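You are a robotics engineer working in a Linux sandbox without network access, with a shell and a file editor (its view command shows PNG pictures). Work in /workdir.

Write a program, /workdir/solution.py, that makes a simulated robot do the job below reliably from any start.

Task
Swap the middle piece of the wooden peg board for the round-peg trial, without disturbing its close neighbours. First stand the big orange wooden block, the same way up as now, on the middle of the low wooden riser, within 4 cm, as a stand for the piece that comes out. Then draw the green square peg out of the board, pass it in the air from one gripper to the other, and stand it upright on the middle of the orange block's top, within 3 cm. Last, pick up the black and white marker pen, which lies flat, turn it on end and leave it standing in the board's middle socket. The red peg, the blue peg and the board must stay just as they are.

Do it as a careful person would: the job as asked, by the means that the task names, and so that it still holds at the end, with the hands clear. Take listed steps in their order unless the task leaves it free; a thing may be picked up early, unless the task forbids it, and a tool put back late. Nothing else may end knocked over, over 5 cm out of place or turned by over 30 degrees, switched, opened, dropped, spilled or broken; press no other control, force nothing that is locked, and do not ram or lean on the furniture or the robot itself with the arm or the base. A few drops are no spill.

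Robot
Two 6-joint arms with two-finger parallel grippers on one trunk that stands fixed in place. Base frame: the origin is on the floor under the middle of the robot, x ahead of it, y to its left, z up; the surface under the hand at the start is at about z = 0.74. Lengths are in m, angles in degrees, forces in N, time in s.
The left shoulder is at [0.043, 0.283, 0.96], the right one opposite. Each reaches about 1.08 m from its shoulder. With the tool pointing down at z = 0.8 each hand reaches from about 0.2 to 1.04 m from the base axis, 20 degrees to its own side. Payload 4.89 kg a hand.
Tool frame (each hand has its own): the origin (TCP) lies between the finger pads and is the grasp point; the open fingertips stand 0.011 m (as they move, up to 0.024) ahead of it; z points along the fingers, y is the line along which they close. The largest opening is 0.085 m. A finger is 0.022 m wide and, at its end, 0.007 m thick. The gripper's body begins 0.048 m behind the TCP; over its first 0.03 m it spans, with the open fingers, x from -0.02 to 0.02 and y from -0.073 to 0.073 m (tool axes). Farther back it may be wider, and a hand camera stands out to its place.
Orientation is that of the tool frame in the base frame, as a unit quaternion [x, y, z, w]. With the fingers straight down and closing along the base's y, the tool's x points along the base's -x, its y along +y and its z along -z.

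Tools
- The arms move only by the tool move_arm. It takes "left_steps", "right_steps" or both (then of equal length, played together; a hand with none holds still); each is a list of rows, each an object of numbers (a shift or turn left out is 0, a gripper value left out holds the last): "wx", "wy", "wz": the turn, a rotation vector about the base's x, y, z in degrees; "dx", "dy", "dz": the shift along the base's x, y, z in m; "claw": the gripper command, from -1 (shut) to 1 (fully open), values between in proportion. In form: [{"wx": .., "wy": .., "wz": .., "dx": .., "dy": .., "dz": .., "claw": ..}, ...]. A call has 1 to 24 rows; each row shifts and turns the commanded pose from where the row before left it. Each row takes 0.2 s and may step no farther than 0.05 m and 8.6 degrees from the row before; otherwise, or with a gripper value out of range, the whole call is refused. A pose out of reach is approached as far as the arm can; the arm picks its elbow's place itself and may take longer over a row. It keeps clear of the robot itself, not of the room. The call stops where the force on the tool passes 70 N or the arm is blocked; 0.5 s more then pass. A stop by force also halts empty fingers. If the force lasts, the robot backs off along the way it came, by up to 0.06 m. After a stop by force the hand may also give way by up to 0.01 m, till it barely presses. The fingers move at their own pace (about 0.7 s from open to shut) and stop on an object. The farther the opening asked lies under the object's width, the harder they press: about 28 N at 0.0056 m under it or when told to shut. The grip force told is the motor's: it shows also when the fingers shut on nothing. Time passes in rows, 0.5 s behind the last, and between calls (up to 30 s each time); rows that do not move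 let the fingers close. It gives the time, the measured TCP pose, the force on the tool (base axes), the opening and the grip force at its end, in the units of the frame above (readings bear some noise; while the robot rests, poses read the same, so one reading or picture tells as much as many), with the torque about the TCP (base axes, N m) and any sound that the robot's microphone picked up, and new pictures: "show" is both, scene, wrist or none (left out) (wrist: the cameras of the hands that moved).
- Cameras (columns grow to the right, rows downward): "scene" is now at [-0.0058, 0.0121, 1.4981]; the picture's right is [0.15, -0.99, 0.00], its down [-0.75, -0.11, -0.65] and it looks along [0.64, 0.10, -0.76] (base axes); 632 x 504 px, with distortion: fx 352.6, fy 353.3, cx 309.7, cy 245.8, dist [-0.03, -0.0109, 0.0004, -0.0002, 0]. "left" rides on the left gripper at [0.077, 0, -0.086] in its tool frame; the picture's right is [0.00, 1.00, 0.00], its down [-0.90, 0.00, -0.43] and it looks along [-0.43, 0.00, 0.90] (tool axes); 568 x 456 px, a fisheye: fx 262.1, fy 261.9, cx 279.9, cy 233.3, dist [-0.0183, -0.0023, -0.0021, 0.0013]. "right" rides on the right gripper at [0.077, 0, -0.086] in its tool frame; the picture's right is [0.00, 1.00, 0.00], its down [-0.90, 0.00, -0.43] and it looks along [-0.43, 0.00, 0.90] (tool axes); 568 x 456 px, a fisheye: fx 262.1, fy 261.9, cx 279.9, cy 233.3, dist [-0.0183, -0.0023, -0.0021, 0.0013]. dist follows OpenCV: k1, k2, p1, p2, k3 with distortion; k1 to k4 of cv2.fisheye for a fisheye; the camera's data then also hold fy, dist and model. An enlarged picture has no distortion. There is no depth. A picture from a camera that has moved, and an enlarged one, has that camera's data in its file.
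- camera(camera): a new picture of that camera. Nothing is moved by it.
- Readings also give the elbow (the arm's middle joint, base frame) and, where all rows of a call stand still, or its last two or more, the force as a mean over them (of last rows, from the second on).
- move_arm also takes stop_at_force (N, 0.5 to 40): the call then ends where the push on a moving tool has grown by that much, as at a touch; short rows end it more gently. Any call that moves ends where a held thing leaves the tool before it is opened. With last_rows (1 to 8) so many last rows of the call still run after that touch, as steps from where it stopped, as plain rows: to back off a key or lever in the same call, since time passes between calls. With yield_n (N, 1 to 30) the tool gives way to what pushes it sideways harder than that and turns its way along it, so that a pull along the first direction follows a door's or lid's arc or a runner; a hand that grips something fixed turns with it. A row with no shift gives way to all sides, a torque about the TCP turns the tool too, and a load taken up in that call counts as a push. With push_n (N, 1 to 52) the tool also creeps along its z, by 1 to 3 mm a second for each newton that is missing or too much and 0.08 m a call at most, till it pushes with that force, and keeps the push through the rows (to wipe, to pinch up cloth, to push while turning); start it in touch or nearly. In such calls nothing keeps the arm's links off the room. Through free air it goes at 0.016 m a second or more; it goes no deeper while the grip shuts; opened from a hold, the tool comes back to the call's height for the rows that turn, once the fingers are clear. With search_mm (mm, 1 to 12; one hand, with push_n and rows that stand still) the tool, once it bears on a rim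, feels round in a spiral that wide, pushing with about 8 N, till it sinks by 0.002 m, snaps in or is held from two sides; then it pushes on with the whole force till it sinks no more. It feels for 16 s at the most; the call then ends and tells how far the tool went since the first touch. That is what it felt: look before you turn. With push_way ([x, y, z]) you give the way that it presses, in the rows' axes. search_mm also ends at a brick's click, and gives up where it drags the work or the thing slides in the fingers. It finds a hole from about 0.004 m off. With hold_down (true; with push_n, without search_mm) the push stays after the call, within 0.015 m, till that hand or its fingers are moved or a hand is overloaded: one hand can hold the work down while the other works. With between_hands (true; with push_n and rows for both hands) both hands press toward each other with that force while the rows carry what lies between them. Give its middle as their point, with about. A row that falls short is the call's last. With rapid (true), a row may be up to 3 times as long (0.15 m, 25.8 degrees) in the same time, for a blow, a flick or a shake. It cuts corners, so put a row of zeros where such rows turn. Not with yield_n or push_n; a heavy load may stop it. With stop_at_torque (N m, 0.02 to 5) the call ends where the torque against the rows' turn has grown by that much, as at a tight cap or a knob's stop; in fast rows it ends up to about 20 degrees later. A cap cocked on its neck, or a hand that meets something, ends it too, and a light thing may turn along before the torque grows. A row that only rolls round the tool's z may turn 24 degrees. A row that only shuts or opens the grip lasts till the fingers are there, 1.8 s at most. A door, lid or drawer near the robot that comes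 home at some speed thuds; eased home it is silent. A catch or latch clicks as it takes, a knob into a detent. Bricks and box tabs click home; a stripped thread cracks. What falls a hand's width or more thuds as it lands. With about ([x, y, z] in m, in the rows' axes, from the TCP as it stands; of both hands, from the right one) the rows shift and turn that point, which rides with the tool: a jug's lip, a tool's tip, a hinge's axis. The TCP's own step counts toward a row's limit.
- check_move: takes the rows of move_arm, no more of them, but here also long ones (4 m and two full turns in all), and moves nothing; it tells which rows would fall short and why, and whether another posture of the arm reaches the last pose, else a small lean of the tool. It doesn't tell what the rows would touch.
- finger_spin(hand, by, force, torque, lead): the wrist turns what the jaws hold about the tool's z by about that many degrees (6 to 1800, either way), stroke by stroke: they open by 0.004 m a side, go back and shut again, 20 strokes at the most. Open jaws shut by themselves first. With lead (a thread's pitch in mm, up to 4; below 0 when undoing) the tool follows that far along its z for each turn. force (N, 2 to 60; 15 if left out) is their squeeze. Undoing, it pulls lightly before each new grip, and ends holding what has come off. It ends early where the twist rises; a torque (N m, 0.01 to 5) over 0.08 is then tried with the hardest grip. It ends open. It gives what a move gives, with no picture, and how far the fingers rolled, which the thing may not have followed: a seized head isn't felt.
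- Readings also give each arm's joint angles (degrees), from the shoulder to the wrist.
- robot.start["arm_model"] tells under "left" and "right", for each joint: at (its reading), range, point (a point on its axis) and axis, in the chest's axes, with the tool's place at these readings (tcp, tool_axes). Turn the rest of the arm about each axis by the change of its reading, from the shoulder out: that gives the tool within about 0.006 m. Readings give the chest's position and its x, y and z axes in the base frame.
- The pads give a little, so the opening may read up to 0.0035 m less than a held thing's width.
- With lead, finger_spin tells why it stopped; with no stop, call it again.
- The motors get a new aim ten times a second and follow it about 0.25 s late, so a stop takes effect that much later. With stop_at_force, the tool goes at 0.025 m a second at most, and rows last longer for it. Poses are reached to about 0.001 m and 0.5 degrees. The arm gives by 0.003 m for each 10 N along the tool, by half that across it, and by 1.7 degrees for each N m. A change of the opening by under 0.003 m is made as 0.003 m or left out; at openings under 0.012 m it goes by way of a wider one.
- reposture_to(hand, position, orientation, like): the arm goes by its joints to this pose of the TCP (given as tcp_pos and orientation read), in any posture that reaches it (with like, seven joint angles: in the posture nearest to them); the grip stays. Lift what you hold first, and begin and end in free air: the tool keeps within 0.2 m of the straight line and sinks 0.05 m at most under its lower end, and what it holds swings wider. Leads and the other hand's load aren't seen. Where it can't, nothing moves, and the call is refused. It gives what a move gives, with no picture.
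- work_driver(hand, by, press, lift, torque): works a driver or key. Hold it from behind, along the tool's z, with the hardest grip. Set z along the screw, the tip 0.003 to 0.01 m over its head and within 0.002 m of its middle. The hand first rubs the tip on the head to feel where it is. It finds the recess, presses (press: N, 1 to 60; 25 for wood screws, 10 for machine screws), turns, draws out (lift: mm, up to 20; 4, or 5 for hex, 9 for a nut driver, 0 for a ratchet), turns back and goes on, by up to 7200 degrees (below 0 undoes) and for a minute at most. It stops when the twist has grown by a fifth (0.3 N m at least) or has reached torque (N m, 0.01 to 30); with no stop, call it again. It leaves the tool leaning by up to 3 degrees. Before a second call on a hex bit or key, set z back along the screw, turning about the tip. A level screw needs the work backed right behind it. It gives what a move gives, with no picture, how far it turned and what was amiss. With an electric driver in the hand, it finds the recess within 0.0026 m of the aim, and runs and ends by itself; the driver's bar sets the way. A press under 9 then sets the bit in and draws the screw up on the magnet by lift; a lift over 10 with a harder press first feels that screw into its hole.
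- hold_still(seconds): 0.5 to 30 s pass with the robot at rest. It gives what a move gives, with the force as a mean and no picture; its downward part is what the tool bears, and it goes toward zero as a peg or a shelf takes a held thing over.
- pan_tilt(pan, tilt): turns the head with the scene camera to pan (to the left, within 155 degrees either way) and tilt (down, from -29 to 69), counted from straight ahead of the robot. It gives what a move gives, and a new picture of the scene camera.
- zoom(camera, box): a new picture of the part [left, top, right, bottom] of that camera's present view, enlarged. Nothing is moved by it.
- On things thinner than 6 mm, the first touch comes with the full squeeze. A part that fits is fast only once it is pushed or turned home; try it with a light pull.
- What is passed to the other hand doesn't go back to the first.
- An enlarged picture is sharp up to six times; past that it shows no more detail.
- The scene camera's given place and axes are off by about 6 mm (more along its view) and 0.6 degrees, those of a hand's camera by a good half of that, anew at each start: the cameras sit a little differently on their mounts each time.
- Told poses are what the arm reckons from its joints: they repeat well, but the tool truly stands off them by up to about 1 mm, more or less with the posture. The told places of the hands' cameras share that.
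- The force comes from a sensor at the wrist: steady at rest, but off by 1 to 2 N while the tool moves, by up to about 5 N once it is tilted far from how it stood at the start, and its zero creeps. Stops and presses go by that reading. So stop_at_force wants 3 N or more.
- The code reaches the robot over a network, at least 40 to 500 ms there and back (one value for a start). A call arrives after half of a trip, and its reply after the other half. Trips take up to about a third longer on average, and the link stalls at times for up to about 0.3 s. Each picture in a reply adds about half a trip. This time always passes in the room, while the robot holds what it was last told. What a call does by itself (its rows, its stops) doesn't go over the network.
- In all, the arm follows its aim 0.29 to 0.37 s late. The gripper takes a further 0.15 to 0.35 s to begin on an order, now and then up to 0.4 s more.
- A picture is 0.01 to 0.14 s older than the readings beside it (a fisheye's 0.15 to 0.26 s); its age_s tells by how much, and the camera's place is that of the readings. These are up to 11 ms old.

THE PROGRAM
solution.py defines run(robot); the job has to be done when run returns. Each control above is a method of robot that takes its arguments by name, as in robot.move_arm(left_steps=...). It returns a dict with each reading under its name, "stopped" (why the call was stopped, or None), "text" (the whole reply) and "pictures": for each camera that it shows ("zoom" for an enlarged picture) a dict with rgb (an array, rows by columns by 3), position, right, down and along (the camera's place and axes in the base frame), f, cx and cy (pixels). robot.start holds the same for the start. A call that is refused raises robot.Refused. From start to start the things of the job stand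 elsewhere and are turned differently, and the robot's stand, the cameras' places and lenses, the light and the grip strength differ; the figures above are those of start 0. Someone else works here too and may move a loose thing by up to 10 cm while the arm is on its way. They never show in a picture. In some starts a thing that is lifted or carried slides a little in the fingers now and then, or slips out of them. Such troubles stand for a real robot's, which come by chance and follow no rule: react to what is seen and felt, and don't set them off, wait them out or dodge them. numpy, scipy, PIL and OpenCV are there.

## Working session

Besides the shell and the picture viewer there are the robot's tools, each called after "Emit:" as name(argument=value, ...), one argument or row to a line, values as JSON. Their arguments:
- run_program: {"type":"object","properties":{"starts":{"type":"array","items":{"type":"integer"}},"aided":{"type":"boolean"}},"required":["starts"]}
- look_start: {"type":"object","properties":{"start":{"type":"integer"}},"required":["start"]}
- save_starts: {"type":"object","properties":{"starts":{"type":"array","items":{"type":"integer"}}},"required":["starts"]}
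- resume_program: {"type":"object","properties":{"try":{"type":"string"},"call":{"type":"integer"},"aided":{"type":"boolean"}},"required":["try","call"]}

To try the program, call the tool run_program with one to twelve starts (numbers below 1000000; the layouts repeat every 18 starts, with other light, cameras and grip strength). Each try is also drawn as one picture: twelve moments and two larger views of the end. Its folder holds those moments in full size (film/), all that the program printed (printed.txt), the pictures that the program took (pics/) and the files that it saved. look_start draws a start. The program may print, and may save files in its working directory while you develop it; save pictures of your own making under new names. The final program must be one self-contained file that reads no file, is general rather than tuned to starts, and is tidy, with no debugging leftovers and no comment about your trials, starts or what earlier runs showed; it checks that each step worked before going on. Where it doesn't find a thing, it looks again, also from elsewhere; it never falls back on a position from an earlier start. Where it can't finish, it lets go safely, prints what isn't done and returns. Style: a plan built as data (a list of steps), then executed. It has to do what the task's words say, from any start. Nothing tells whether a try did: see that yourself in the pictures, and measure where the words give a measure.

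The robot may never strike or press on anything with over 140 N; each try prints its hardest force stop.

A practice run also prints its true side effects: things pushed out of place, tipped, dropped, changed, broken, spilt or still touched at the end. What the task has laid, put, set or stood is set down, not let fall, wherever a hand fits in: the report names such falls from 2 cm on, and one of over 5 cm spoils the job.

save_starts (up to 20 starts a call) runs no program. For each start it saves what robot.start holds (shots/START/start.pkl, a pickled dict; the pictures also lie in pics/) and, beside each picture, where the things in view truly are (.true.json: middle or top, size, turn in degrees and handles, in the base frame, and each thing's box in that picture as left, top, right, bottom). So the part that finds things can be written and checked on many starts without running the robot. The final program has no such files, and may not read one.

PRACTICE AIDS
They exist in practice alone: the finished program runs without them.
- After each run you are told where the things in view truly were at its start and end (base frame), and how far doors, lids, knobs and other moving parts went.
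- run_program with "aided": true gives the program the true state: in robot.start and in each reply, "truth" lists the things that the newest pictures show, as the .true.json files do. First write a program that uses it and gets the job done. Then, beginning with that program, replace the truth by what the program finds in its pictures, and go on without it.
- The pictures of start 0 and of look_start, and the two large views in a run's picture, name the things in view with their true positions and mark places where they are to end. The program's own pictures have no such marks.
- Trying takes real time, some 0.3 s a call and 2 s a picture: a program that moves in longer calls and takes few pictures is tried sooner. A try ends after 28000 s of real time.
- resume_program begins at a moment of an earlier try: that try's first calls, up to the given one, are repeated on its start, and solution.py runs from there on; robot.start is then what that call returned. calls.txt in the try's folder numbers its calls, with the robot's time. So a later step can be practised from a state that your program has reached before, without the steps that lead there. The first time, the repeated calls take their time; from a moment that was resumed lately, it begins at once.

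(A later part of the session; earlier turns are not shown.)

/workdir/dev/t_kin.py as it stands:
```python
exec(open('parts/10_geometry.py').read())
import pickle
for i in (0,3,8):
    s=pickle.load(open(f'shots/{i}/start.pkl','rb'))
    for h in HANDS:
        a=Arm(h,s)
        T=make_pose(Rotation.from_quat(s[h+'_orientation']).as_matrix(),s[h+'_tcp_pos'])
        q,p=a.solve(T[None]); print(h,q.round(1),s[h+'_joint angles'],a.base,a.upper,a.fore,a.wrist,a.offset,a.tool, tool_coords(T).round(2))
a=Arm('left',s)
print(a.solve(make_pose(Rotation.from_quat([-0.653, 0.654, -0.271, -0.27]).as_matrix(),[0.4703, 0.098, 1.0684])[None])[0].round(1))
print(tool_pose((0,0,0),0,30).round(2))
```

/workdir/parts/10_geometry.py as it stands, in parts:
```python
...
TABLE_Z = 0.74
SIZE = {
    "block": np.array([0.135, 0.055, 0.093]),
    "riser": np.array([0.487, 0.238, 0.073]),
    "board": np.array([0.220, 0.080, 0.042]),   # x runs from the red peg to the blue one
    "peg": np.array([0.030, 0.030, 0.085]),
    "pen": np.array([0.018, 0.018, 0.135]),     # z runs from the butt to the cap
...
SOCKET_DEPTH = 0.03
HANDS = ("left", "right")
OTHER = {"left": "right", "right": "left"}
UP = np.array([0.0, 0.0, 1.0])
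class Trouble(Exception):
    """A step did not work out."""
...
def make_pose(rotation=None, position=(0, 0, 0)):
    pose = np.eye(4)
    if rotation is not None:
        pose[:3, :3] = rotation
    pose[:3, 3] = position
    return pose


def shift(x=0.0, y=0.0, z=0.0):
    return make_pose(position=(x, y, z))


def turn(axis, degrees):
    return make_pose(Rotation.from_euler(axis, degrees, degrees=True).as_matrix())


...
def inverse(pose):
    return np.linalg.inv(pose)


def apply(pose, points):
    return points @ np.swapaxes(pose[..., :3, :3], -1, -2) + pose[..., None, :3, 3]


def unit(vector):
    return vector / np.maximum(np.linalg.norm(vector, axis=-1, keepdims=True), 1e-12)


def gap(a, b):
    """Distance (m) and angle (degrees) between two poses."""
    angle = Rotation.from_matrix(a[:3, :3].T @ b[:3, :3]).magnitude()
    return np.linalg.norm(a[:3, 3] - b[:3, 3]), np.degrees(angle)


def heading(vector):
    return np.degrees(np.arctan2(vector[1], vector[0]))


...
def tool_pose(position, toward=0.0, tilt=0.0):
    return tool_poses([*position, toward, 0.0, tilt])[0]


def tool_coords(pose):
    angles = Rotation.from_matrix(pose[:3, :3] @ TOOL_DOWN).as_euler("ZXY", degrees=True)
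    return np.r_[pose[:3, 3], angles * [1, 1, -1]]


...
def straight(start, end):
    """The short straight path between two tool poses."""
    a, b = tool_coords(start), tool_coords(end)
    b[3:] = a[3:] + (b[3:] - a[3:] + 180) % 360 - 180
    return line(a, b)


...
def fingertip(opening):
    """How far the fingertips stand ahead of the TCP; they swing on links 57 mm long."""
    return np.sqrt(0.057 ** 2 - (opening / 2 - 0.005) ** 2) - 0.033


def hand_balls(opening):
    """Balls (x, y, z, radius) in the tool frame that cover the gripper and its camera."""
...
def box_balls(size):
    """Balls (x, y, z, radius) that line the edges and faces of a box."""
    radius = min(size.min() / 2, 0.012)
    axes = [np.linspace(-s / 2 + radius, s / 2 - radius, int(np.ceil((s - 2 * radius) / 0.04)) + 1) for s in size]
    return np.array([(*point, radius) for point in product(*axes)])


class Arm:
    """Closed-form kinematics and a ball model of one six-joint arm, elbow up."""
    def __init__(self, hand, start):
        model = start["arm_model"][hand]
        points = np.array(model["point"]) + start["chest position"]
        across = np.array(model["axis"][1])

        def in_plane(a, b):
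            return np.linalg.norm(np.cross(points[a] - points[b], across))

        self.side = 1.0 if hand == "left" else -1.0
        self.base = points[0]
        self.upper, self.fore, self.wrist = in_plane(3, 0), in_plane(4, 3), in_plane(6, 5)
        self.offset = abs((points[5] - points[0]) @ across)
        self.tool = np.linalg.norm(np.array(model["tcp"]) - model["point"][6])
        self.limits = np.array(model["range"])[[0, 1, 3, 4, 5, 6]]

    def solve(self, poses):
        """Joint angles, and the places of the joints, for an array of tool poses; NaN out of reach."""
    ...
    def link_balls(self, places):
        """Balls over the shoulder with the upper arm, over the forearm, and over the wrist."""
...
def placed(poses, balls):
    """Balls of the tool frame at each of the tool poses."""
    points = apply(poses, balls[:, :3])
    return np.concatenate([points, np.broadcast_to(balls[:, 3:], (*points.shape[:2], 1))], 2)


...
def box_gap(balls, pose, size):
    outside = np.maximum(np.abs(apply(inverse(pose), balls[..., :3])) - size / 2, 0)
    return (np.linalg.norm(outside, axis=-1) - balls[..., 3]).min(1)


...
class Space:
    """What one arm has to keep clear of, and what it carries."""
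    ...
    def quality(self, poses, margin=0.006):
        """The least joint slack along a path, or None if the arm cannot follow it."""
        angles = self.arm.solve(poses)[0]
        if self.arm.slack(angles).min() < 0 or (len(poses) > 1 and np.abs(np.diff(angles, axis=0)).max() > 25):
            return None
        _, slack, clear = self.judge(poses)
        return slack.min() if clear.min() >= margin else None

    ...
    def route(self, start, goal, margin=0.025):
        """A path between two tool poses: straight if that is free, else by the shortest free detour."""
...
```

```bash
cd /workdir; python3 - <<'E'
p='parts/10_geometry.py'; s=open(p).read()
s=s.replace("""        self.upper, self.fore, self.wrist = in_plane(3, 0), in_plane(4, 3), in_plane(6, 5)
""","""        self.upper, self.fore = in_plane(3, 0), in_plane(4, 3)
        self.wrist = abs((points[6] - points[5]) @ model["axis"][5])
""").replace("""np.linalg.norm(np.array(model["tcp"]) - model["point"][6])""","""abs((np.array(model["tcp"]) - model["point"][5]) @ model["axis"][6])""")
open(p,'w').write(s)
E
python3 dev/t_kin.py | cut -c1-100
```

```text
left [[ 7.2  8.1 83.4 91.5 90.   7.2]] [7.1, 8.1, 0.0, 83.4, 91.5, 90.0, 7.1] [0.0601 0.4201 0.9599]
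right [[ -1.3  19.1  82.  101.1  90.   -1.3]] [-1.3, 19.1, 0.0, 81.9, 101.1, 90.0, -1.2] [ 0.0601 -0
left [[-28.3  -6.2 107.7 101.5  90.  -28.3]] [-28.3, -6.2, 0.0, 107.7, 101.5, 90.0, -28.3] [0.0601 0
right [[ 24.4  17.3  85.6 103.   89.9  24.4]] [24.4, 17.3, 0.0, 85.7, 103.0, 90.0, 24.4] [ 0.0601 -0
left [[-30.9  -1.2 104.7 103.3  90.  -30.9]] [-30.9, -1.2, 0.0, 104.7, 103.3, 90.0, -30.9] [0.0599 0
right [[27.5 19.8 77.1 97.1 90.1 27.6]] [27.5, 19.8, 0.0, 77.1, 97.1, 90.0, 27.6] [ 0.0599 -0.4201  
[[  2.3  -6.4 118.4 114.4  45.1  93.2]]
[[-0.87  0.    0.5   0.  ]
 [ 0.    1.    0.    0.  ]
 [-0.5   0.   -0.87  0.  ]
 [ 0.    0.    0.    1.  ]]
```

```bash
cd /workdir; cat > parts/30_motion.py <<'E'
# ---------------------------------------------------------------- moving the arms

WIDE = 0.085
TOUCH_N = 4.0
REST = {"left": tool_pose((0.45, 0.58, 1.10)), "right": tool_pose((0.45, -0.52, 1.10))}


class Dropped(Trouble):
    """A held thing has left the fingers."""


def size_of(name):
    return SIZE.get(name, SIZE["peg"])


def rows_along(path, pace, gentle=True):
    """Split a path into move_arm calls: lists of poses one row apart, each call eased in and out."""
    moves = np.linalg.norm(np.diff(path[:, :3, 3], axis=0), axis=1)
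    turns = Rotation.from_matrix(path[1:, :3, :3] @ np.swapaxes(path[:-1, :3, :3], 1, 2)).as_rotvec()
    effort = np.r_[0, np.cumsum(np.maximum(moves / pace, np.linalg.norm(turns, axis=1) / min(0.14, 4 * pace)) + 1e-9)]
    calls = int(np.ceil(effort[-1] / 20))
    count = int(np.ceil(effort[-1] / calls))
    speeds = np.r_[0.3, 0.7, np.ones(count - 1), 0.7, 0.3] if gentle and count > 1 else np.ones(count)
    for call in range(calls):
        marks = (call + np.cumsum(speeds) / speeds.sum()) * effort[-1] / calls
        index = np.clip(np.searchsorted(effort, marks) - 1, 0, len(moves) - 1)
        share = ((marks - effort[index]) / (effort[index + 1] - effort[index]))[:, None]
        poses = path[index].copy()
        poses[:, :3, 3] += share * (path[index + 1, :3, 3] - path[index, :3, 3])
        poses[:, :3, :3] = Rotation.from_rotvec(share * turns[index]).as_matrix() @ poses[:, :3, :3]
        yield poses


class Body:
    """The robot, with what is known of the things around it and in its hands."""

    def __init__(self, robot):
        self.robot = robot
        self.reading = dict(robot.start)
        self.arms = {hand: Arm(hand, robot.start) for hand in HANDS}
        self.at = {}        # name -> pose of a thing that stands or lies somewhere
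        self.held = {}      # hand -> (name, pose of the thing in the tool frame)

    def call(self, control, **arguments):
        try:
            reply = getattr(self.robot, control)(**arguments)
        except self.robot.Refused as refusal:
            raise Trouble(f"{control} was refused: {refusal}") from None
        self.reading.update(reply)
        return reply

    def tcp(self, hand):
        rotation = Rotation.from_quat(self.reading[hand + "_orientation"]).as_matrix()
        return make_pose(rotation, self.reading[hand + "_tcp_pos"])

    def opening(self, hand):
        return self.reading[hand + "_gripper_width"]

    def holder(self, name):
        return next((hand for hand, (held, _) in self.held.items() if held == name), None)

    def where(self, name):
        hand = self.holder(name)
        return self.tcp(hand) @ self.held[hand][1] if hand else self.at[name]

    def arm_balls(self, hand, tcp=None, opening=None):
        """Balls over a whole arm with its gripper, as it stands or at the given tool pose."""
        poses = (self.tcp(hand) if tcp is None else tcp)[None]
        tool = placed(poses, hand_balls(self.opening(hand) if opening is None else opening))
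        balls = np.concatenate([*self.arms[hand].link_balls(self.arms[hand].solve(poses)[1]), tool], 1)
        return balls[:, ~np.isnan(balls[0]).any(1)]

    def space(self, hand, opening=None, touching=(), other_arm=True):
        """The room of one arm; the things named in touching are no obstacles."""
        names = [name for name in self.at if name not in touching]
        space = Space(self.arms[hand], self.opening(hand) if opening is None else opening,
                      [(self.at[name], size_of(name)) for name in names],
                      self.arm_balls(OTHER[hand]) if other_arm else None)
        if hand in self.held and self.held[hand][0] not in touching:
            name, pose = self.held[hand]
            space.load = placed(pose[None], box_balls(size_of(name)))[0]
            space.fragile = [(self.at[peg], SIZE["peg"]) for peg in ("red", "blue")]
        return space

    def check_hold(self):
        for hand, (name, pose) in list(self.held.items()):
            if self.opening(hand) < size_of(name).min() * 0.6:
                self.at[name] = self.tcp(hand) @ pose
                del self.held[hand]
                raise Dropped(f"the {name} slipped out of the {hand} hand")

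    def follow(self, hand, path, pace, guard=None):
        """Play a path; returns True if a touch harder than the guard (N) ended it."""
        extra = {"stop_at_force": guard} if guard else {}
        for poses in rows_along(path, pace, gentle=not guard):
            rows, last = [], self.tcp(hand)
            poses = np.concatenate([straight(last, poses[0])[2:-1:2], poses])
            for pose in poses[:24]:
                spin = np.degrees(Rotation.from_matrix(pose[:3, :3] @ last[:3, :3].T).as_rotvec())
                values = np.r_[pose[:3, 3] - last[:3, 3], spin]
                rows.append(dict(zip(("dx", "dy", "dz", "wx", "wy", "wz"), map(float, values))))
                last = pose
            stopped = self.call("move_arm", **{hand + "_steps": rows}, **extra)["stopped"]
            if stopped and hand in self.held:
                self.call("hold_still", seconds=0.5)
            self.check_hold()
            if stopped and guard:
                return True
            distance, angle = gap(self.tcp(hand), last)
            if stopped or distance > 0.012 or angle > 4:
                raise Trouble(f"the {hand} arm fell short of its path ({stopped or 'out of reach'})")
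        return False

    def slide(self, hand, goal, pace=0.02, guard=None):
        """Move the tool straight to a pose."""
        return self.follow(hand, straight(self.tcp(hand), goal), pace, guard)

    def go(self, hand, goal):
        """Move the tool to a pose by a free route; the other arm makes way if it has to."""
        distance, angle = gap(self.tcp(hand), goal)
        if distance < 0.002 and angle < 0.5:
            return
        path = self.space(hand).route(self.tcp(hand), goal)
        other = OTHER[hand]
        if path is None and goal is not REST[hand] and gap(self.tcp(other), REST[other])[0] > 0.02:
            self.go(other, REST[other])
            path = self.space(hand).route(self.tcp(hand), goal)
        if path is None:
            raise Trouble(f"the {hand} arm has no free route")
        self.follow(hand, path, 0.028 if hand in self.held else 0.042)

    def set_fingers(self, hand, opening):
        self.call("move_arm", **{hand + "_steps": [{"claw": float(np.clip(2 * opening / WIDE - 1, -1, 1))}]})

    def grasp(self, hand, name, pose):
        """Shut the fingers on a thing at the given pose; True if they stop at its width."""
        self.set_fingers(hand, 0)
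        self.call("hold_still", seconds=0.5)
        if abs(self.opening(hand) - size_of(name).min() + 0.001) > 0.0045:
            return False
        inside = inverse(self.tcp(hand)) @ pose
        inside[1, 3] = 0.0
        self.held[hand] = (name, inside)
        self.at.pop(name, None)
        return True

    def release(self, hand, opening):
        name, inside = self.held.pop(hand)
        if not self.holder(name):
            self.at[name] = self.tcp(hand) @ inside
        self.set_fingers(hand, opening)


E
cat > parts/40_grasps.py <<'E'
# ---------------------------------------------------------------- choosing grips and places

HOVER = 0.09            # height over a thing from which the hand looks at it
ABOVE_PLACE = 0.025     # a carried thing pauses this far over its place
OPENING = {"block": WIDE, "green": 0.062, "pen": 0.056}
ENOUGH_SLACK = 25.0


def raised(pose, height):
    return shift(z=height) @ pose


def best(options, what):
    """The choice with the highest score from (score, choice) pairs."""
    options = [option for option in options if option[0] is not None]
    if not options:
        raise Trouble(f"there is no way to {what}")
    return max(options, key=lambda option: option[0])


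def descent_slack(space, pose, height):
    """Joint slack, as far as it matters, on the way down to a pose; None if that way is not free."""
    slack = space.quality(np.array([raised(pose, h) for h in np.linspace(0, height, 4)]))
    return None if slack is None else min(slack, ENOUGH_SLACK) + 0.02 * slack


def block_grips(block):
    """(penalty, tool pose): across the block's width, as deep as the gripper's body allows."""
    for back, tilt in product((0, 180), (0, 20, 33, 45, -20, -33, -45)):
        depth = min(0.025, 0.045 * np.cos(np.radians(tilt)) - 0.02 * abs(np.sin(np.radians(tilt))) - 0.006)
        yield 0.15 * abs(tilt), block @ tool_pose((0, 0, SIZE["block"][2] / 2 - depth), back, tilt)


def socket_peg_grips(peg, board):
    """(penalty, tool pose): the peg's top, with the fingers shutting across the row of pegs."""
    along = heading(board[:3, 0])
    along += (heading(peg[:3, 0]) - along + 45) % 90 - 45
    top = apply(peg, UP[None] * (SIZE["peg"][2] / 2 - 0.001))[0]
    for back, tilt in product((0, 180), (-12, -22, -32)):
        yield 0.1 * abs(tilt), tool_pose(top, along + back, tilt)


def lying_grips(thing, opening, offset):
    """(penalty, tool pose) for a rod that lies on the table: slanted, so it can be turned on end.

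    The fingers lean toward the end that will be down, and touch it at the offset from its middle."""
    for tilt in (45, 35, 25):
        sin, cos = np.sin(np.radians(tilt)), np.cos(np.radians(tilt))
        position = thing[:3, 3] + thing[:3, 2] * (offset + fingertip(opening) * sin - 0.011 * cos)
        position[2] = TABLE_Z + 0.002 + fingertip(opening) * cos + 0.011 * sin
        yield 0.4 * (45 - tilt), tool_pose(position, heading(thing[:3, 2]), -tilt)


def taking_grip(peg, giver):
    """The second hand's pose on the peg's lower half, from the side away from the first hand."""
    toward = heading(apply(inverse(peg) @ giver, np.array([[0, 0, -1.0]]))[0])
    tilt = 65
    aim = tool_pose((0, 0, -0.015), 90 * np.round(toward / 90), tilt)
    return peg @ aim @ shift(z=0.012 - fingertip(SIZE["peg"][0]))


def place_options(space, place, inside, height):
    """(slack, tool pose) for every turn about the vertical of a held thing at its place."""
    for yaw in range(0, 360, 10):
        pose = place @ turn("z", yaw) @ inverse(inside)
        yield descent_slack(space, pose, height), pose


def on_top(support, support_name, name):
    """The pose of a thing that stands on the middle of another's top."""
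    return make_pose(position=support[:3, 3] + UP * (size_of(support_name)[2] + size_of(name)[2]) / 2)


def place_of(body, name):
    if name == "block":
        return on_top(body.at["riser"], "riser", name)
    if name == "green":
        return on_top(body.at["block"], "block", name)
    return raised(on_top(body.at["board"], "board", name), -SOCKET_DEPTH)


def place_space(body, hand, name, opening):
    return body.space(hand, opening, touching=(name, "green" if name == "pen" else name), other_arm=False)


def choose_grip(body, name, grips, hands=HANDS):
    """The hand and tool pose that take a thing best and can also set it down at its place."""
    options = []
    for hand, (penalty, pose) in product(hands, list(grips)):
        take = descent_slack(body.space(hand, OPENING[name], (name,), other_arm=False), pose, HOVER)
        if take is None:
            continue
        space, inside = place_space(body, hand, name, OPENING[name]), inverse(pose) @ body.at[name]
        puts = [slack for slack, _ in place_options(space, place_of(body, name), inside, 0.06) if slack is not None]
        if puts:
            near = np.linalg.norm(pose[:2, 3] - body.arms[hand].base[:2])
            options.append((min(take, max(puts)) - penalty - 3 * near, (hand, pose)))
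    return best(options, f"take the {name}")[1]


def choose_giver(body, grips):
    """The hand and tool pose to take the peg with, such that the other hand can set it down."""
    peg, options = body.at["green"], []
    for hand, (penalty, pose) in product(HANDS, list(grips)):
        take = descent_slack(body.space(hand, OPENING["green"], ("green",), other_arm=False), pose, HOVER)
        if take is None:
            continue
        space = place_space(body, OTHER[hand], "green", OPENING["green"])
        inside = inverse(taking_grip(peg, pose)) @ peg
        puts = [slack for slack, _ in place_options(space, place_of(body, "green"), inside, 0.06) if slack is not None]
        if puts:
            away = (pose[:3, 2] @ UP * UP - pose[:3, 2]) @ unit(body.arms[hand].base - peg[:3, 3])
            options.append((min(take, max(puts)) - penalty + 5 * away, (hand, pose)))
    return best(options, "take the green peg")[1]


def choose_meeting(body, giver):
    """The giving hand's pose for the hand-over: low over a free part of the table, easy for both arms."""
    taker, inside = OTHER[giver], body.held[giver][1]
    grip = taking_grip(np.eye(4), inverse(inside))
    pegs = np.array([shift(x, y, TABLE_Z + 0.115) @ turn("z", yaw) for x, y, yaw in
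                     product(np.arange(0.36, 0.62, 0.04), np.arange(-0.2, 0.3, 0.04), range(0, 360, 10))])
    plans = ((giver, inverse(inside)), (taker, grip), (taker, grip @ shift(z=-0.08)))
    slack = np.min([body.arms[hand].slack(body.arms[hand].solve(pegs @ pose)[0]) for hand, pose in plans], 0)
    balls = np.c_[pegs[:, :3, 3], np.zeros(len(pegs))][:, None]
    free = np.min([box_gap(balls * [1, 1, 0, 1] + [0, 0, pose[2, 3], 0], pose, size_of(name))
                   for name, pose in body.at.items()], 0)
    score = np.minimum(slack, 30) + 0.1 * slack + 200 * np.minimum(free, 0.13) - 20 * np.abs(pegs[:, 1, 3])
    for index in np.argsort(-np.where(slack > 0, score, -np.inf))[:300]:
        give, take = pegs[index] @ inverse(inside), pegs[index] @ grip
        space = body.space(taker, OPENING["green"], other_arm=False)
        giving_arm = body.arm_balls(giver, give)
        space.other_arm = giving_arm[:, np.linalg.norm(giving_arm[0, :, :3] - give[:3, 3], axis=1) > 0.06]
        if (space.quality(straight(take @ shift(z=-0.08), take), 0.012) is not None
                and body.space(giver, other_arm=False).quality(give[None], 0.02) is not None):
            return give
    raise Trouble("there is no place for the hands to meet")


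def viewpoints(body, hand, target, count, distance=0.13):
    """Free tool poses from which a hand's camera sees a point, turned as far apart as may be."""
    space = body.space(hand, other_arm=False)
    poses = [tool_pose(target, toward, tilt) @ shift(-0.02, 0, -distance)
             for tilt, toward in product((0, 20, -25, 40), range(0, 360, 30))]
    poses = [pose for pose in poses if (space.quality(pose[None], 0.035) or 0) > 8]
    if not poses:
        return []
    chosen = [min(poses, key=lambda pose: gap(pose, body.tcp(hand))[1])]
    while len(chosen) < count:
        chosen.append(max(poses, key=lambda pose: min(min(gap(pose, other)[1], 90) for other in chosen)))
    return chosen


E
cat > dev/aided_steps.py <<'E'
import pickle
NAMES={"wooden block":"block","wooden riser":"riser","peg board":"board","red square peg":"red","green square peg":"green","blue square peg":"blue","marker pen":"pen"}
def true_pose(t):
    n=NAMES[t["name"]]
    if "centre" not in t: return shift(t["top"][0],t["top"][1],t["top"][2]-0.0365)@turn("z",t["yaw"])
    if n=="pen": return shift(*t["centre"])@turn("z",t["yaw"])@turn("y",90)
    return shift(*t["centre"])@turn("z",t["yaw"])
class Job(Body):
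    log=[]
    def call(self,control,**a):
        r=super().call(control,**a)
        if r.get("pictures"):
            self.log.append(dict(tag=self.tag,pictures=r["pictures"],truth=r.get("truth"),reading={k:v for k,v in self.reading.items() if k.startswith(("left_","right_","clock"))},held=dict(self.held),at=dict(self.at)))
        if r.get("stopped"): print("   stopped:",r["stopped"])
        s=""
        for t in r.get("truth",[]):
            n=NAMES.get(t["name"])
            if n and "centre" in t:
                h=self.holder(n)
                if h: s+=f" | {n} in {h} {(apply(inverse(self.tcp(h)),np.array([t['centre']]))[0]*1000).round()} z {t['centre'][2]} tilt {t['tilt']} w {self.opening(h)} F {self.reading[h+'_ft_force']}"
                elif n in self.at and np.linalg.norm(self.at[n][:3,3]-t["centre"])>0.004: s+=f" | {n} MOVED {t['centre']} {t['yaw']} {t['tilt']}"
        if s: print(f"{self.reading['clock']:6.1f} {control:10s} {self.tag}",s)
        return r
    def sync(self,r):
        for t in r.get("truth",[]):
            n=NAMES.get(t["name"])
            if n and not self.holder(n): self.at[n]=true_pose(t)
    def see(self,cam,tag):
        self.tag=tag
        self.sync(self.call("camera",camera=cam))
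    def zoom(self,name,tag,half):
        self.tag=tag
        c=self.scene; d=self.where(name)[:3,3]-c["position"]; z=d@c["along"]
        u,v=c["cx"]+c["f"]*(d@c["right"])/z,c["cy"]+c["f"]*(d@c["down"])/z; r=c["f"]*half/z
        self.sync(self.call("zoom",camera="scene",box=[int(max(0,u-r)),int(max(0,v-r*.8)),int(min(632,u+r)),int(min(504,v+r*.8))]))
def pick(j,name,choose):
    for attempt in range(4):
        hand,pose=choose()
        print("pick",name,hand,tool_coords(pose).round(3))
        seen=j.at[name].copy()
        j.set_fingers(hand,OPENING[name])
        j.go(hand,raised(pose,HOVER)); j.see(hand,"hover_"+name)
        if gap(seen,j.at[name])[0]>0.004: continue
        j.slide(hand,raised(pose,0.04)); j.see(hand,"near_"+name)
        if gap(seen,j.at[name])[0]>0.004: j.slide(hand,raised(pose,HOVER)); continue
        j.slide(hand,pose,0.005,guard=6); j.see(hand,"at_"+name)
        ok=j.grasp(hand,name,j.at[name]); print("grasp",ok,j.opening(hand),j.reading[hand+"_grip_force"])
        if ok:
            j.slide(hand,raised(j.tcp(hand),0.05 if name=="green" else 0.035),0.008); j.see(hand,"lifted_"+name)
            return hand
        j.set_fingers(hand,OPENING[name]); j.slide(hand,raised(pose,HOVER))
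    raise Trouble("pick")
def put(j,name):
    hand=j.holder(name)
    opts=place_options(place_space(j,hand,name,OPENING[name]),place_of(j,name),j.held[hand][1],0.06)
    s,pose=best(opts,"put"); print("put",name,hand,s,tool_coords(pose).round(3))
    h=ABOVE_PLACE+(SOCKET_DEPTH if name=="pen" else 0)
    j.go(hand,raised(pose,h)); j.see(hand,"over_"+name); j.zoom(name,"over_"+name,0.16)
    j.slide(hand,raised(pose,0.008),0.005,guard=TOUCH_N)
    t=j.slide(hand,raised(pose,-0.01),0.001,guard=TOUCH_N)
    print("touch",t,(j.tcp(hand)[:3,3]-pose[:3,3]).round(4),j.reading[hand+"_ft_force"])
    j.see(hand,"down_"+name)
    j.release(hand,OPENING[name])
    j.slide(hand,raised(j.tcp(hand),0.07) if name=="block" else j.tcp(hand)@shift(z=-0.07),0.012)
    j.see(hand,"left_"+name); j.zoom(name,"left_"+name,0.16)
    j.go(hand,REST[hand])
def run(robot):
    j=Job(robot); j.tag="start"; j.sync(robot.start)
    try:
        for h in HANDS: j.go(h,REST[h])
        j.tag="survey"; r=j.call("pan_tilt",pan=8,tilt=50); j.sync(r); j.scene=r["pictures"]["scene"]
        for h in HANDS: j.see(h,"survey")
        if "board" not in j.at: j.at["board"]=raised(j.at["green"],-0.033)
        j.zoom("board","survey_board",0.16); j.zoom("riser","survey_riser",0.32); j.zoom("block","survey_block",0.14)
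        for h in HANDS:
            for p in viewpoints(j,h,j.at["green"][:3,3]+0.02*UP,3):
                print("view",h,tool_coords(p).round(2))
                j.go(h,p); j.see(h,"calib")
            j.go(h,REST[h])
        pick(j,"block",lambda:choose_grip(j,"block",block_grips(j.at["block"])))
        put(j,"block")
        j.zoom("block","on_riser",0.3)
        a=pick(j,"green",lambda:choose_giver(j,socket_peg_grips(j.at["green"],j.at["board"]))); b=OTHER[a]
        give=choose_meeting(j,a); print("meet",tool_coords(give).round(3))
        j.go(a,give); j.see(a,"meet")
        take=taking_grip(j.where("green"),j.tcp(a))
        j.set_fingers(b,OPENING["green"])
        j.go(b,take@shift(z=-0.08)); j.see(b,"meet_far")
        j.slide(b,take,0.005,guard=6); j.see(b,"meet_at"); j.zoom("green","meet_at",0.16)
        print("take",j.grasp(b,"green",j.where("green")),j.opening(b),j.reading[b+"_ft_force"],gap(j.tcp(b),take))
        j.release(a,OPENING["green"]); j.slide(a,j.tcp(a)@shift(z=-0.07),0.012); j.see(b,"passed")
        j.go(a,REST[a])
        put(j,"green")
        j.see("scene","before_pen")
        pick(j,"pen",lambda:choose_grip(j,"pen",lying_grips(j.at["pen"],0.018,0.003)))
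        put(j,"pen")
        j.see("scene","end")
    except Trouble as e:
        print("TROUBLE",e)
        j.see("scene","trouble")
        for h in HANDS: j.see(h,"trouble")
    pickle.dump(j.log,open("log.pkl","wb"))
E
cat > dev/fake.py <<'E'
# a purely kinematic stand-in, to try the planner without the simulator
import pickle, json, sys, time, numpy as np
from scipy.spatial.transform import Rotation as Ro
class Fake:
    class Refused(Exception): pass
    def __init__(s,i):
        s.start=pickle.load(open(f'/workdir/shots/{i}/start.pkl','rb'))
        th={}
        for c in ['scene','left','right']:
            for t in json.load(open(f'/workdir/shots/{i}/pics/000_{c}.true.json'))['things']: th[t['name']]=t
        s.start['truth']=list(th.values()); s.r={k:v for k,v in s.start.items() if k.startswith(('left_','right_','clock'))}; s.n=0; s.want=0.055
    def rep(s,**k): s.n+=1; return dict(s.r,stopped=None,**k)
    def move_arm(s,left_steps=None,right_steps=None,**k):
        for h,rows in(('left',left_steps),('right',right_steps)):
            if not rows: continue
            assert len(rows)<=24
            for r in rows:
                d=np.array([r.get(a,0) for a in('dx','dy','dz')]); w=np.array([r.get(a,0) for a in('wx','wy','wz')])
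                assert np.linalg.norm(d)<=0.05 and np.linalg.norm(w)<=8.6,(d,w)
                s.r[h+'_tcp_pos']=list(np.array(s.r[h+'_tcp_pos'])+d)
                s.r[h+'_orientation']=list((Ro.from_rotvec(w,degrees=True)*Ro.from_quat(s.r[h+'_orientation'])).as_quat())
                if 'claw' in r:
                    if r['claw']==-1: s.r[h+'_gripper_width']={0.085:0.054,0.062:0.029,0.056:0.017}[round(s.r[h+'_gripper_width'],3)]
                    else: s.r[h+'_gripper_width']=(r['claw']+1)/2*0.085
                s.r['clock']+=0.2
        return s.rep()
    def hold_still(s,**k): return s.rep()
    def camera(s,**k): return s.rep()
    def zoom(s,**k): return s.rep()
    def pan_tilt(s,**k): return s.rep(pictures={'scene':s.start['pictures']['scene']})
if __name__=='__main__':
    import os; os.chdir('/tmp'); sys.path.insert(0,'/workdir'); import solution
    for i in map(int,sys.argv[1:]):
        t=time.time(); f=Fake(i); print('=====',i); solution.run(f); print('calls',f.n,'clock',round(f.r['clock']),'cpu',round(time.time()-t,1))
E
cat parts/10_geometry.py parts/30_motion.py parts/40_grasps.py dev/aided_steps.py > solution.py; python3 dev/fake.py 0 8
```

```text
===== 0
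view left [ 0.52 -0.05  0.94 -0.    0.   -0.  ]
view left [ 5.0e-01 -3.0e-02  9.4e-01  1.2e+02  0.0e+00 -0.0e+00]
view left [ 4.9e-01 -6.0e-02  9.4e-01 -1.5e+02  0.0e+00 -0.0e+00]
view right [ 0.52 -0.05  0.94 -0.    0.   -0.  ]
view right [ 5.0e-01 -3.0e-02  9.4e-01  1.2e+02  0.0e+00 -0.0e+00]
view right [ 5.0e-01 -7.0e-02  9.4e-01 -1.2e+02  0.0e+00 -0.0e+00]
pick block right [  0.386  -0.149   0.808 -52.      0.     -0.   ]
grasp True 0.054 0.2
put block right 25.932728010790502 [ 0.821 -0.188  0.88   0.     0.    -0.   ]
touch False [ 0.    0.   -0.01] [0.0, 0.0, 0.0]
pick green left [ 5.05e-01 -5.00e-02  8.36e-01  9.00e+01  0.00e+00 -1.20e+01]
grasp True 0.029 0.1
meet [  0.56    0.2     0.896  20.      0.    -12.   ]
take True 0.029 [0.0, 0.0, 0.0] (np.float64(0.0), np.float64(2.1120959006509876e-14))
put green right 26.259263258002946 [ 0.811 -0.188  0.928 -0.    -0.    65.   ]
touch False [ 0.    0.   -0.01] [0.0, 0.0, 0.0]
pick pen left [  0.562   0.389   0.767 -84.      0.    -45.   ]
grasp True 0.017 0.1
put pen left 25.892358945578664 [  0.488  -0.047   0.832 -10.      0.     45.   ]
touch False [ 0.    0.   -0.01] [0.0, 0.0, 0.0]
calls 108 clock 130 cpu 2.1
===== 8
view left [ 0.7   0.24  0.94 -0.    0.   -0.  ]
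view left [  0.67   0.26   0.94 120.     0.    -0.  ]
view left [   0.66    0.23    0.94 -150.      0.     -0.  ]
view right [ 0.65  0.24  0.94 -0.    0.   20.  ]
view right [ 0.68  0.21  0.94 90.    0.   20.  ]
view right [  0.61   0.24   0.92 180.     0.   -25.  ]
pick block left [  0.439   0.293   0.812  13.      0.    -33.   ]
grasp True 0.054 0.1
put block left 24.2429351059389 [ 9.96e-01  1.01e-01  8.85e-01  1.40e+02  0.00e+00 -3.30e+01]
touch False [ 0.    0.   -0.01] [0.0, 0.0, 0.0]
pick green right [  0.68    0.24    0.836 -90.      0.    -22.   ]
grasp True 0.029 0.1
meet [  0.6     0.      0.896 -10.      0.    -22.   ]
take True 0.029 [0.0, 0.0, 0.0] (np.float64(0.0), np.float64(1.3837058798325073e-14))
put green left 25.98863536162611 [  0.987   0.104   0.928 -20.      0.     65.   ]
touch False [ 0.    0.   -0.01] [0.0, 0.0, 0.0]
pick pen left [  0.441   0.607   0.767  90.      0.    -45.   ]
grasp True 0.017 0.1
put pen left 25.822598995252214 [ 0.663  0.237  0.832 10.     0.    45.   ]
touch False [ 0.    0.   -0.01] [0.0, 0.0, 0.0]
calls 109 clock 131 cpu 1.3
```

```bash
cd /workdir; sed -i 's/^import pickle$/import pickle; np.set_printoptions(suppress=True,linewidth=200)/' dev/aided_steps.py; cat parts/10_geometry.py parts/30_motion.py parts/40_grasps.py dev/aided_steps.py > solution.py; python3 dev/fake.py $(seq 1 17) | grep -E "===|TROUBLE|put|pick|Error" | awk '{printf "%s; ", $0} /put pen|TROUBLE/{print ""}' | sed 's/  */ /g; s/\(\.[0-9][0-9]\)[0-9]*/\1/g' | cut -c1-420; df -h /workdir | tail -1
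```

```text
===== 1; pick block right [ 0.34 -0.05 0.80 33. 0. -20. ]; put block right 25.81 [ 0.91 -0.18 0.88 -130. 0. -20. ]; pick green left [ 0.59 -0.05 0.83 90. 0. -12. ]; put green right 26.21 [ 0.90 -0.19 0.92 20. 0. 65. ]; pick pen right [ 0.54 0.21 0.76 -166. 0. -45. ]; put pen right 25.90 [ 0.58 -0.04 0.83 -10. 0. 45. ]; 
===== 2; pick block right [ 0.37 -0.13 0.80 78. 0. -20. ]; put block right 25.88 [ 0.90 -0.23 0.88 -130. 0. -20. ]; pick green left [ 0.59 -0.1 0.83 90. 0. -12. ]; put green right 26.24 [ 0.89 -0.24 0.92 10. -0. 65. ]; pick pen left [ 0.62 0.2 0.76 -101. -0. -45. ]; put pen left 26.06 [ 0.57 -0.09 0.83 -10. -0. 45. ]; 
===== 3; pick block left [ 0.40 0.02 0.80 -37. 0. 20. ]; put block left 25.75 [ 0.89 0.04 0.88 -20. 0. 20. ]; pick green right [ 0.58 0.18 0.83 -90. 0. -12. ]; put green left 26.15 [ 0.88 0.05 0.92 -30. 0. 65. ]; pick pen left [ 0.47 0.52 0.76 -87. 0. -45. ]; put pen left 25.78 [ 0.58 0.20 0.83 -110. -0. 45. ]; 
===== 4; pick block right [ 0.30 -0.08 0.80 48. 0. -20. ]; put block right 25.85 [ 0.89 -0.16 0.88 -120. 0. -20. ]; pick green left [ 0.58 -0.02 0.83 90. 0. -12. ]; put green right 26.23 [ 0.88 -0.16 0.92 20. 0. 65. ]; pick pen right [ 0.27 0.22 0.76 -155. 0. -25. ]; put pen right 6.69 [ 0.59 -0.02 0.82 170. 0. 65. ]; 
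TROUBLE the right arm has no free route; 
===== 5; pick block right [ 0.31 -0.05 0.80 57. 0. -0. ]; put block right 25.87 [ 0.81 -0.13 0.88 0. 0. -0. ]; pick green left [ 0.49 0. 0.83 90. 0. -12. ]; put green right 26.25 [ 0.80 -0.14 0.92 10. 0. 65. ]; pick pen left [ 0.36 0.34 0.76 -110. 0. -45. ]; put pen left 25.81 [ 0.48 0. 0.83 -0. 0. 45. ]; 
===== 6; pick block right [ 0.35 -0.04 0.80 61. 0. -20. ]; put block right 25.59 [ 0.94 -0.16 0.88 -130. 0. -20. ]; pick green left [ 0.63 -0.03 0.83 90. 0. -12. ]; put green right 26.14 [ 0.93 -0.17 0.92 20. 0. 65. ]; pick pen right [ 0.41 0.21 0.76 125. 0. -45. ]; put pen right 26.02 [ 0.61 -0.03 0.83 -0. 0. 45. ]; 
===== 7; pick block left [ 0.43 0.23 0.82 13. 0. -45. ]; put block left 25.50 [ 0.99 0.04 0.89 130. 0. -45. ]; pick green right [ 0.68 0.17 0.83 -90. 0. -12. ]; put green left 25.88 [ 0.98 0.04 0.92 -20. 0. 65. ]; TROUBLE there is no way to take the pen; 
===== 8; pick block left [ 0.43 0.29 0.81 13. 0. -33. ]; put block left 24.24 [ 0.99 0.10 0.88 140. 0. -33. ]; pick green right [ 0.68 0.24 0.83 -90. 0. -22. ]; put green left 25.98 [ 0.98 0.10 0.92 -20. 0. 65. ]; pick pen left [ 0.44 0.60 0.76 90. 0. -45. ]; put pen left 25.82 [ 0.66 0.23 0.83 10. 0. 45. ]; 
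===== 9; pick block right [ 0.46 -0.16 0.80 -102. 0. -0. ]; put block right 25.75 [ 0.87 -0.28 0.88 0. 0. -0. ]; pick green left [ 0.55 -0.15 0.83 90. 0. -12. ]; put green right 26.29 [ 0.86 -0.29 0.92 10. 0. 65. ]; pick pen left [ 0.44 0.25 0.76 -128. 0. -45. ]; put pen left 26.00 [ 0.55 -0.13 0.83 -70. -0. 45. ]; 
===== 10; pick block right [ 0.38 -0.20 0.80 -87. 0. 20. ]; put block right 25.82 [ 0.94 -0.24 0.88 10. 0. 20. ]; pick green left [ 0.63 -0.10 0.83 90. 0. -12. ]; put green right 26.18 [ 0.93 -0.24 0.92 10. 0. 65. ]; pick pen left [ 0.35 0.30 0.76 70. 0. -45. ]; put pen left 26.08 [ 0.61 -0.10 0.83 -10. -0. 45. ]; 
===== 11; pick block right [ 0.38 -0.14 0.80 -55. 0. -0. ]; put block right 24.22 [ 0.89 -0.22 0.88 -0. 0. -0. ]; pick green left [ 0.58 -0.08 0.83 90. 0. -12. ]; put green right 26.26 [ 0.88 -0.22 0.92 10. 0. 65. ]; TROUBLE there is no way to take the pen; 
===== 12; pick block left [ 0.38 0.27 0.81 13. 0. -33. ]; put block left 25.65 [ 0.94 0.08 0.88 130. 0. -33. ]; pick green right [ 0.63 0.22 0.83 -90. 0. -12. ]; put green left 26.08 [ 0.93 0.08 0.92 -20. 0. 65. ]; pick pen left [ 0.49 0.38 0.76 -126. 0. -45. ]; put pen left 25.80 [ 0.63 0.23 0.83 -110. 0. 45. ]; 
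===== 13; pick block right [ 0.34 -0.04 0.81 -86. 0. 33. ]; put block right 25.53 [ 0.99 -0.09 0.88 20. 0. 33. ]; pick green left [ 0.68 0.04 0.83 90. 0. -12. ]; put green right 25.98 [ 0.98 -0.09 0.92 20. -0. 65. ]; pick pen left [ 0.56 0.45 0.76 12. -0. -45. ]; put pen left 26.11 [ 0.66 0.04 0.83 -0. 0. 45. ]; 
===== 14; pick block right [ 0.47 -0.01 0.81 -71. 0. 33. ]; put block right 25.59 [ 0.94 0.00 0.88 30. 0. 33. ]; pick green right [ 0.63 0.14 0.83 -90. 0. -12. ]; put green left 26.01 [ 0.93 0.01 0.92 -30. 0. 65. ]; pick pen left [ 0.35 0.32 0.76 59. 0. -45. ]; put pen left 25.84 [ 0.61 0.14 0.83 10. -0. 45. ]; 
===== 15; pick block left [ 0.43 0.24 0.82 13. 0. -45. ]; put block left 25.53 [ 0.99 0.05 0.89 130. 0. -45. ]; pick green right [ 0.68 0.19 0.83 -90. 0. -12. ]; put green left 25.90 [ 0.98 0.05 0.92 -20. 0. 65. ]; pick pen left [ 0.45 0.58 0.76 42. 0. -45. ]; put pen left 25.89 [ 0.66 0.18 0.83 10. -0. 45. ]; 
===== 16; pick block right [ 0.38 0.05 0.80 13. 0. 20. ]; put block right 25.64 [ 0.94 -0.13 0.88 20. 0. 20. ]; pick green left [ 0.63 0.00 0.83 90. 0. -12. ]; put green right 26.12 [ 0.93 -0.14 0.92 20. 0. 65. ]; pick pen right [ 0.51 0.18 0.76 151. 0. -45. ]; put pen right 26.03 [ 0.61 -0.00 0.83 10. 0. 45. ]; 
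===== 17; pick block left [ 0.43 0.25 0.82 13. 0. -45. ]; put block left 25.56 [ 0.99 0.06 0.89 130. 0. -45. ]; pick green right [ 0.68 0.20 0.83 -90. 0. -12. ]; put green left 25.93 [ 0.98 0.06 0.92 -20. 0. 65. ]; pick pen left [ 0.53 0.40 0.76 -111. 0. -45. ]; put pen left 25.88 [ 0.66 0.19 0.83 10. -0. 45. ]; 
/dev/vda        252G  1.5G   80G   2% /
```

Emit:
run_program(
  starts=[0,8],
  aided=true,
)

```text
start 0: the program ran to its end; ended at 219 s after 118 calls; force stops 0; side effects: none; picture: runs/003_start0/film.png
truly, at the start (base frame, m): wooden block middle [0.386, -0.149, 0.786], turned -52.0 degrees; wooden riser top [0.821, -0.188, 0.813], turned -90.0 degrees; green square peg middle [0.505, -0.05, 0.794], turned -90.0 degrees; marker pen middle [0.561, 0.401, 0.749], turned -84.0 degrees; middle peg socket top [0.505, -0.05, 0.752], turned -90.0 degrees; red square peg middle [0.505, 0.02, 0.794], turned -90.0 degrees; blue square peg middle [0.505, -0.12, 0.794], turned -90.0 degrees; wooden riser middle [0.821, -0.188, 0.776], turned -90.0 degrees; peg board middle [0.505, -0.05, 0.761], turned -90.0 degrees; loose 5 mm hex key middle [0.725, 0.371, 0.742], turned -65.0 degrees
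truly, at the end (base frame, m): wooden block middle [0.82, -0.188, 0.859], turned 130.0 degrees; green square peg middle [0.819, -0.188, 0.948], turned 180.0 degrees; marker pen middle [0.507, -0.052, 0.819], turned -4.0 degrees; middle peg socket top [0.505, -0.05, 0.752], turned -90.0 degrees; red square peg middle [0.505, 0.02, 0.794], turned -90.0 degrees; blue square peg middle [0.505, -0.12, 0.794], turned -90.0 degrees; thin hex key middle [0.475, 0.59, 0.741], turned 97.0 degrees; dark hex key middle [0.666, 0.503, 0.741], turned 15.0 degrees
truly, parts that move: socket screw turns from 0 (shut) to 270 (open) degrees: 0 at the start, 0 to 0 on the way, 0 at the end
1.   0.   5.] z 0.853 tilt 1 w 0.0299 F [-0.5, 0.5, -1.2]
put green right 26.264155334846436 [ 0.811 -0.188  0.938 -0.262  0.036 65.218]
 160.2 move_arm   passed  | green in right [-11.   0.   6.] z 0.971 tilt 1 w 0.0299 F [-1.2, 0.4, -0.5]
 160.2 camera     over_green  | green in right [-11.   0.   6.] z 0.971 tilt 1 w 0.0299 F [-1.2, 0.4, -0.5]
 160.2 zoom       over_green  | green in right [-11.   0.   6.] z 0.971 tilt 1 w 0.0299 F [-1.2, 0.4, -0.5]
 162.4 move_arm   over_green  | green in right [-11.   0.   5.] z 0.954 tilt 1 w 0.0299 F [-1.0, 1.3, -0.5]
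   stopped: stopped in row 11 (right hand): the force on the tool changed by as much as was asked; the commanded pose now lies on the row's line, as far along as the tool got
 165.4 move_arm   over_green  | green in right [-12.   0.   5.] z 0.949 tilt 1 w 0.0299 F [-1.1, 0.9, 1.3]
 166.6 hold_still over_green  | green in right [-12.   0.   5.] z 0.949 tilt 1 w 0.0299 F [-0.9, 0.7, 0.7]
touch True [-0.0003 -0.0004  0.0022] [-0.9, 0.7, 0.7]
 166.6 camera     down_green  | green in right [-12.   0.   5.] z 0.949 tilt 1 w 0.0299 F [-0.9, 0.7, 0.7]
pick pen left [  0.562   0.389   0.767 -84.      0.    -45.   ]
grasp True 0.0168 27.9
 192.8 move_arm   at_pen  | pen in left [-4. -1. 21.] z 0.784 tilt 1 w 0.0168 F [0.4, -0.1, 0.5]
 192.8 camera     lifted_pen  | pen in left [-4. -1. 21.] z 0.784 tilt 1 w 0.0168 F [0.4, -0.1, 0.5]
put pen left 25.89428043102898 [ 0.487 -0.047  0.832 -9.885  0.253 44.717]
 197.4 move_arm   lifted_pen  | pen in left [-5. -2. 21.] z 0.809 tilt 36 w 0.0168 F [0.6, -0.3, -0.1]
 201.7 move_arm   lifted_pen  | pen in left [-5. -1. 23.] z 0.874 tilt 90 w 0.0168 F [0.2, 1.2, 1.3]
 201.7 camera     over_pen  | pen in left [-5. -1. 23.] z 0.874 tilt 90 w 0.0168 F [0.2, 1.2, 1.3]
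 201.7 zoom       over_pen  | pen in left [-5. -1. 23.] z 0.874 tilt 90 w 0.0168 F [0.2, 1.2, 1.3]
 205.1 move_arm   over_pen  | pen in left [-5. -1. 23.] z 0.826 tilt 90 w 0.0168 F [0.3, 1.0, 1.5]
   stopped: stopped in row 10 (left hand): the force on the tool changed by as much as was asked; the commanded pose now lies on the row's line, as far along as the tool got
 207.9 move_arm   over_pen  | pen in left [-5. -1. 22.] z 0.82 tilt 90 w 0.0168 F [0.0, 1.0, 2.6]
 209.1 hold_still over_pen  | pen in left [-5. -1. 22.] z 0.82 tilt 90 w 0.0168 F [-0.4, 0.6, 2.0]
touch True [ 0.0002 -0.0007  0.0008] [-0.4, 0.6, 2.0]
 209.1 camera     down_pen  | pen in left [-5. -1. 22.] z 0.82 tilt 90 w 0.0168 F [-0.4, 0.6, 2.0]

start 8: the program ran to its end; ended at 136 s after 69 calls; force stops 0; side effects: none; picture: runs/003_start8/film.png
truly, at the start (base frame, m): wooden block middle [0.439, 0.293, 0.786], turned 13.0 degrees; wooden riser top [0.996, 0.101, 0.813], turned -90.0 degrees; green square peg middle [0.68, 0.24, 0.794], turned -90.0 degrees; marker pen middle [0.441, 0.595, 0.749], turned 90.0 degrees; middle peg socket top [0.68, 0.24, 0.752], turned -90.0 degrees; red square peg middle [0.68, 0.31, 0.794], turned -90.0 degrees; blue square peg middle [0.68, 0.17, 0.794], turned -90.0 degrees; thin hex key middle [0.575, 0.69, 0.741], turned 97.0 degrees; dark hex key middle [0.766, 0.603, 0.741], turned 15.0 degrees; peg board middle [0.68, 0.24, 0.761], turned -90.0 degrees; loose 5 mm hex key middle [0.825, 0.471, 0.742], turned -65.0 degrees
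truly, at the end (base frame, m): wooden block middle [0.44, 0.291, 0.786], turned 13.0 degrees; wooden riser top [0.996, 0.101, 0.813], turned -90.0 degrees; green square peg middle [0.68, 0.24, 0.794], turned -90.0 degrees; marker pen middle [0.441, 0.595, 0.749], turned 90.0 degrees; middle peg socket top [0.68, 0.24, 0.752], turned -90.0 degrees; red square peg middle [0.68, 0.31, 0.794], turned -90.0 degrees; blue square peg middle [0.68, 0.17, 0.794], turned -90.0 degrees; peg board middle [0.68, 0.24, 0.761], turned -90.0 degrees
view left [ 0.7   0.24  0.94 -0.    0.   -0.  ]
view left [  0.67   0.26   0.94 120.     0.    -0.  ]
view left [   0.66    0.23    0.94 -150.      0.     -0.  ]
view right [ 0.65  0.24  0.94 -0.    0.   20.  ]
view right [ 0.68  0.21  0.94 90.    0.   20.  ]
view right [  0.61   0.24   0.92 180.     0.   -25.  ]
pick block left [  0.439   0.293   0.812  13.      0.    -33.   ]
grasp False 0.06 31.7
pick block left [  0.439   0.293   0.812  13.      0.    -33.   ]
grasp False 0.0605 31.7
pick block left [  0.439   0.293   0.812  13.      0.    -33.   ]
grasp False 0.0595 33.5
pick block left [  0.439   0.292   0.812  13.      0.    -33.   ]
grasp False 0.0592 32.0
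TROUBLE pick
```

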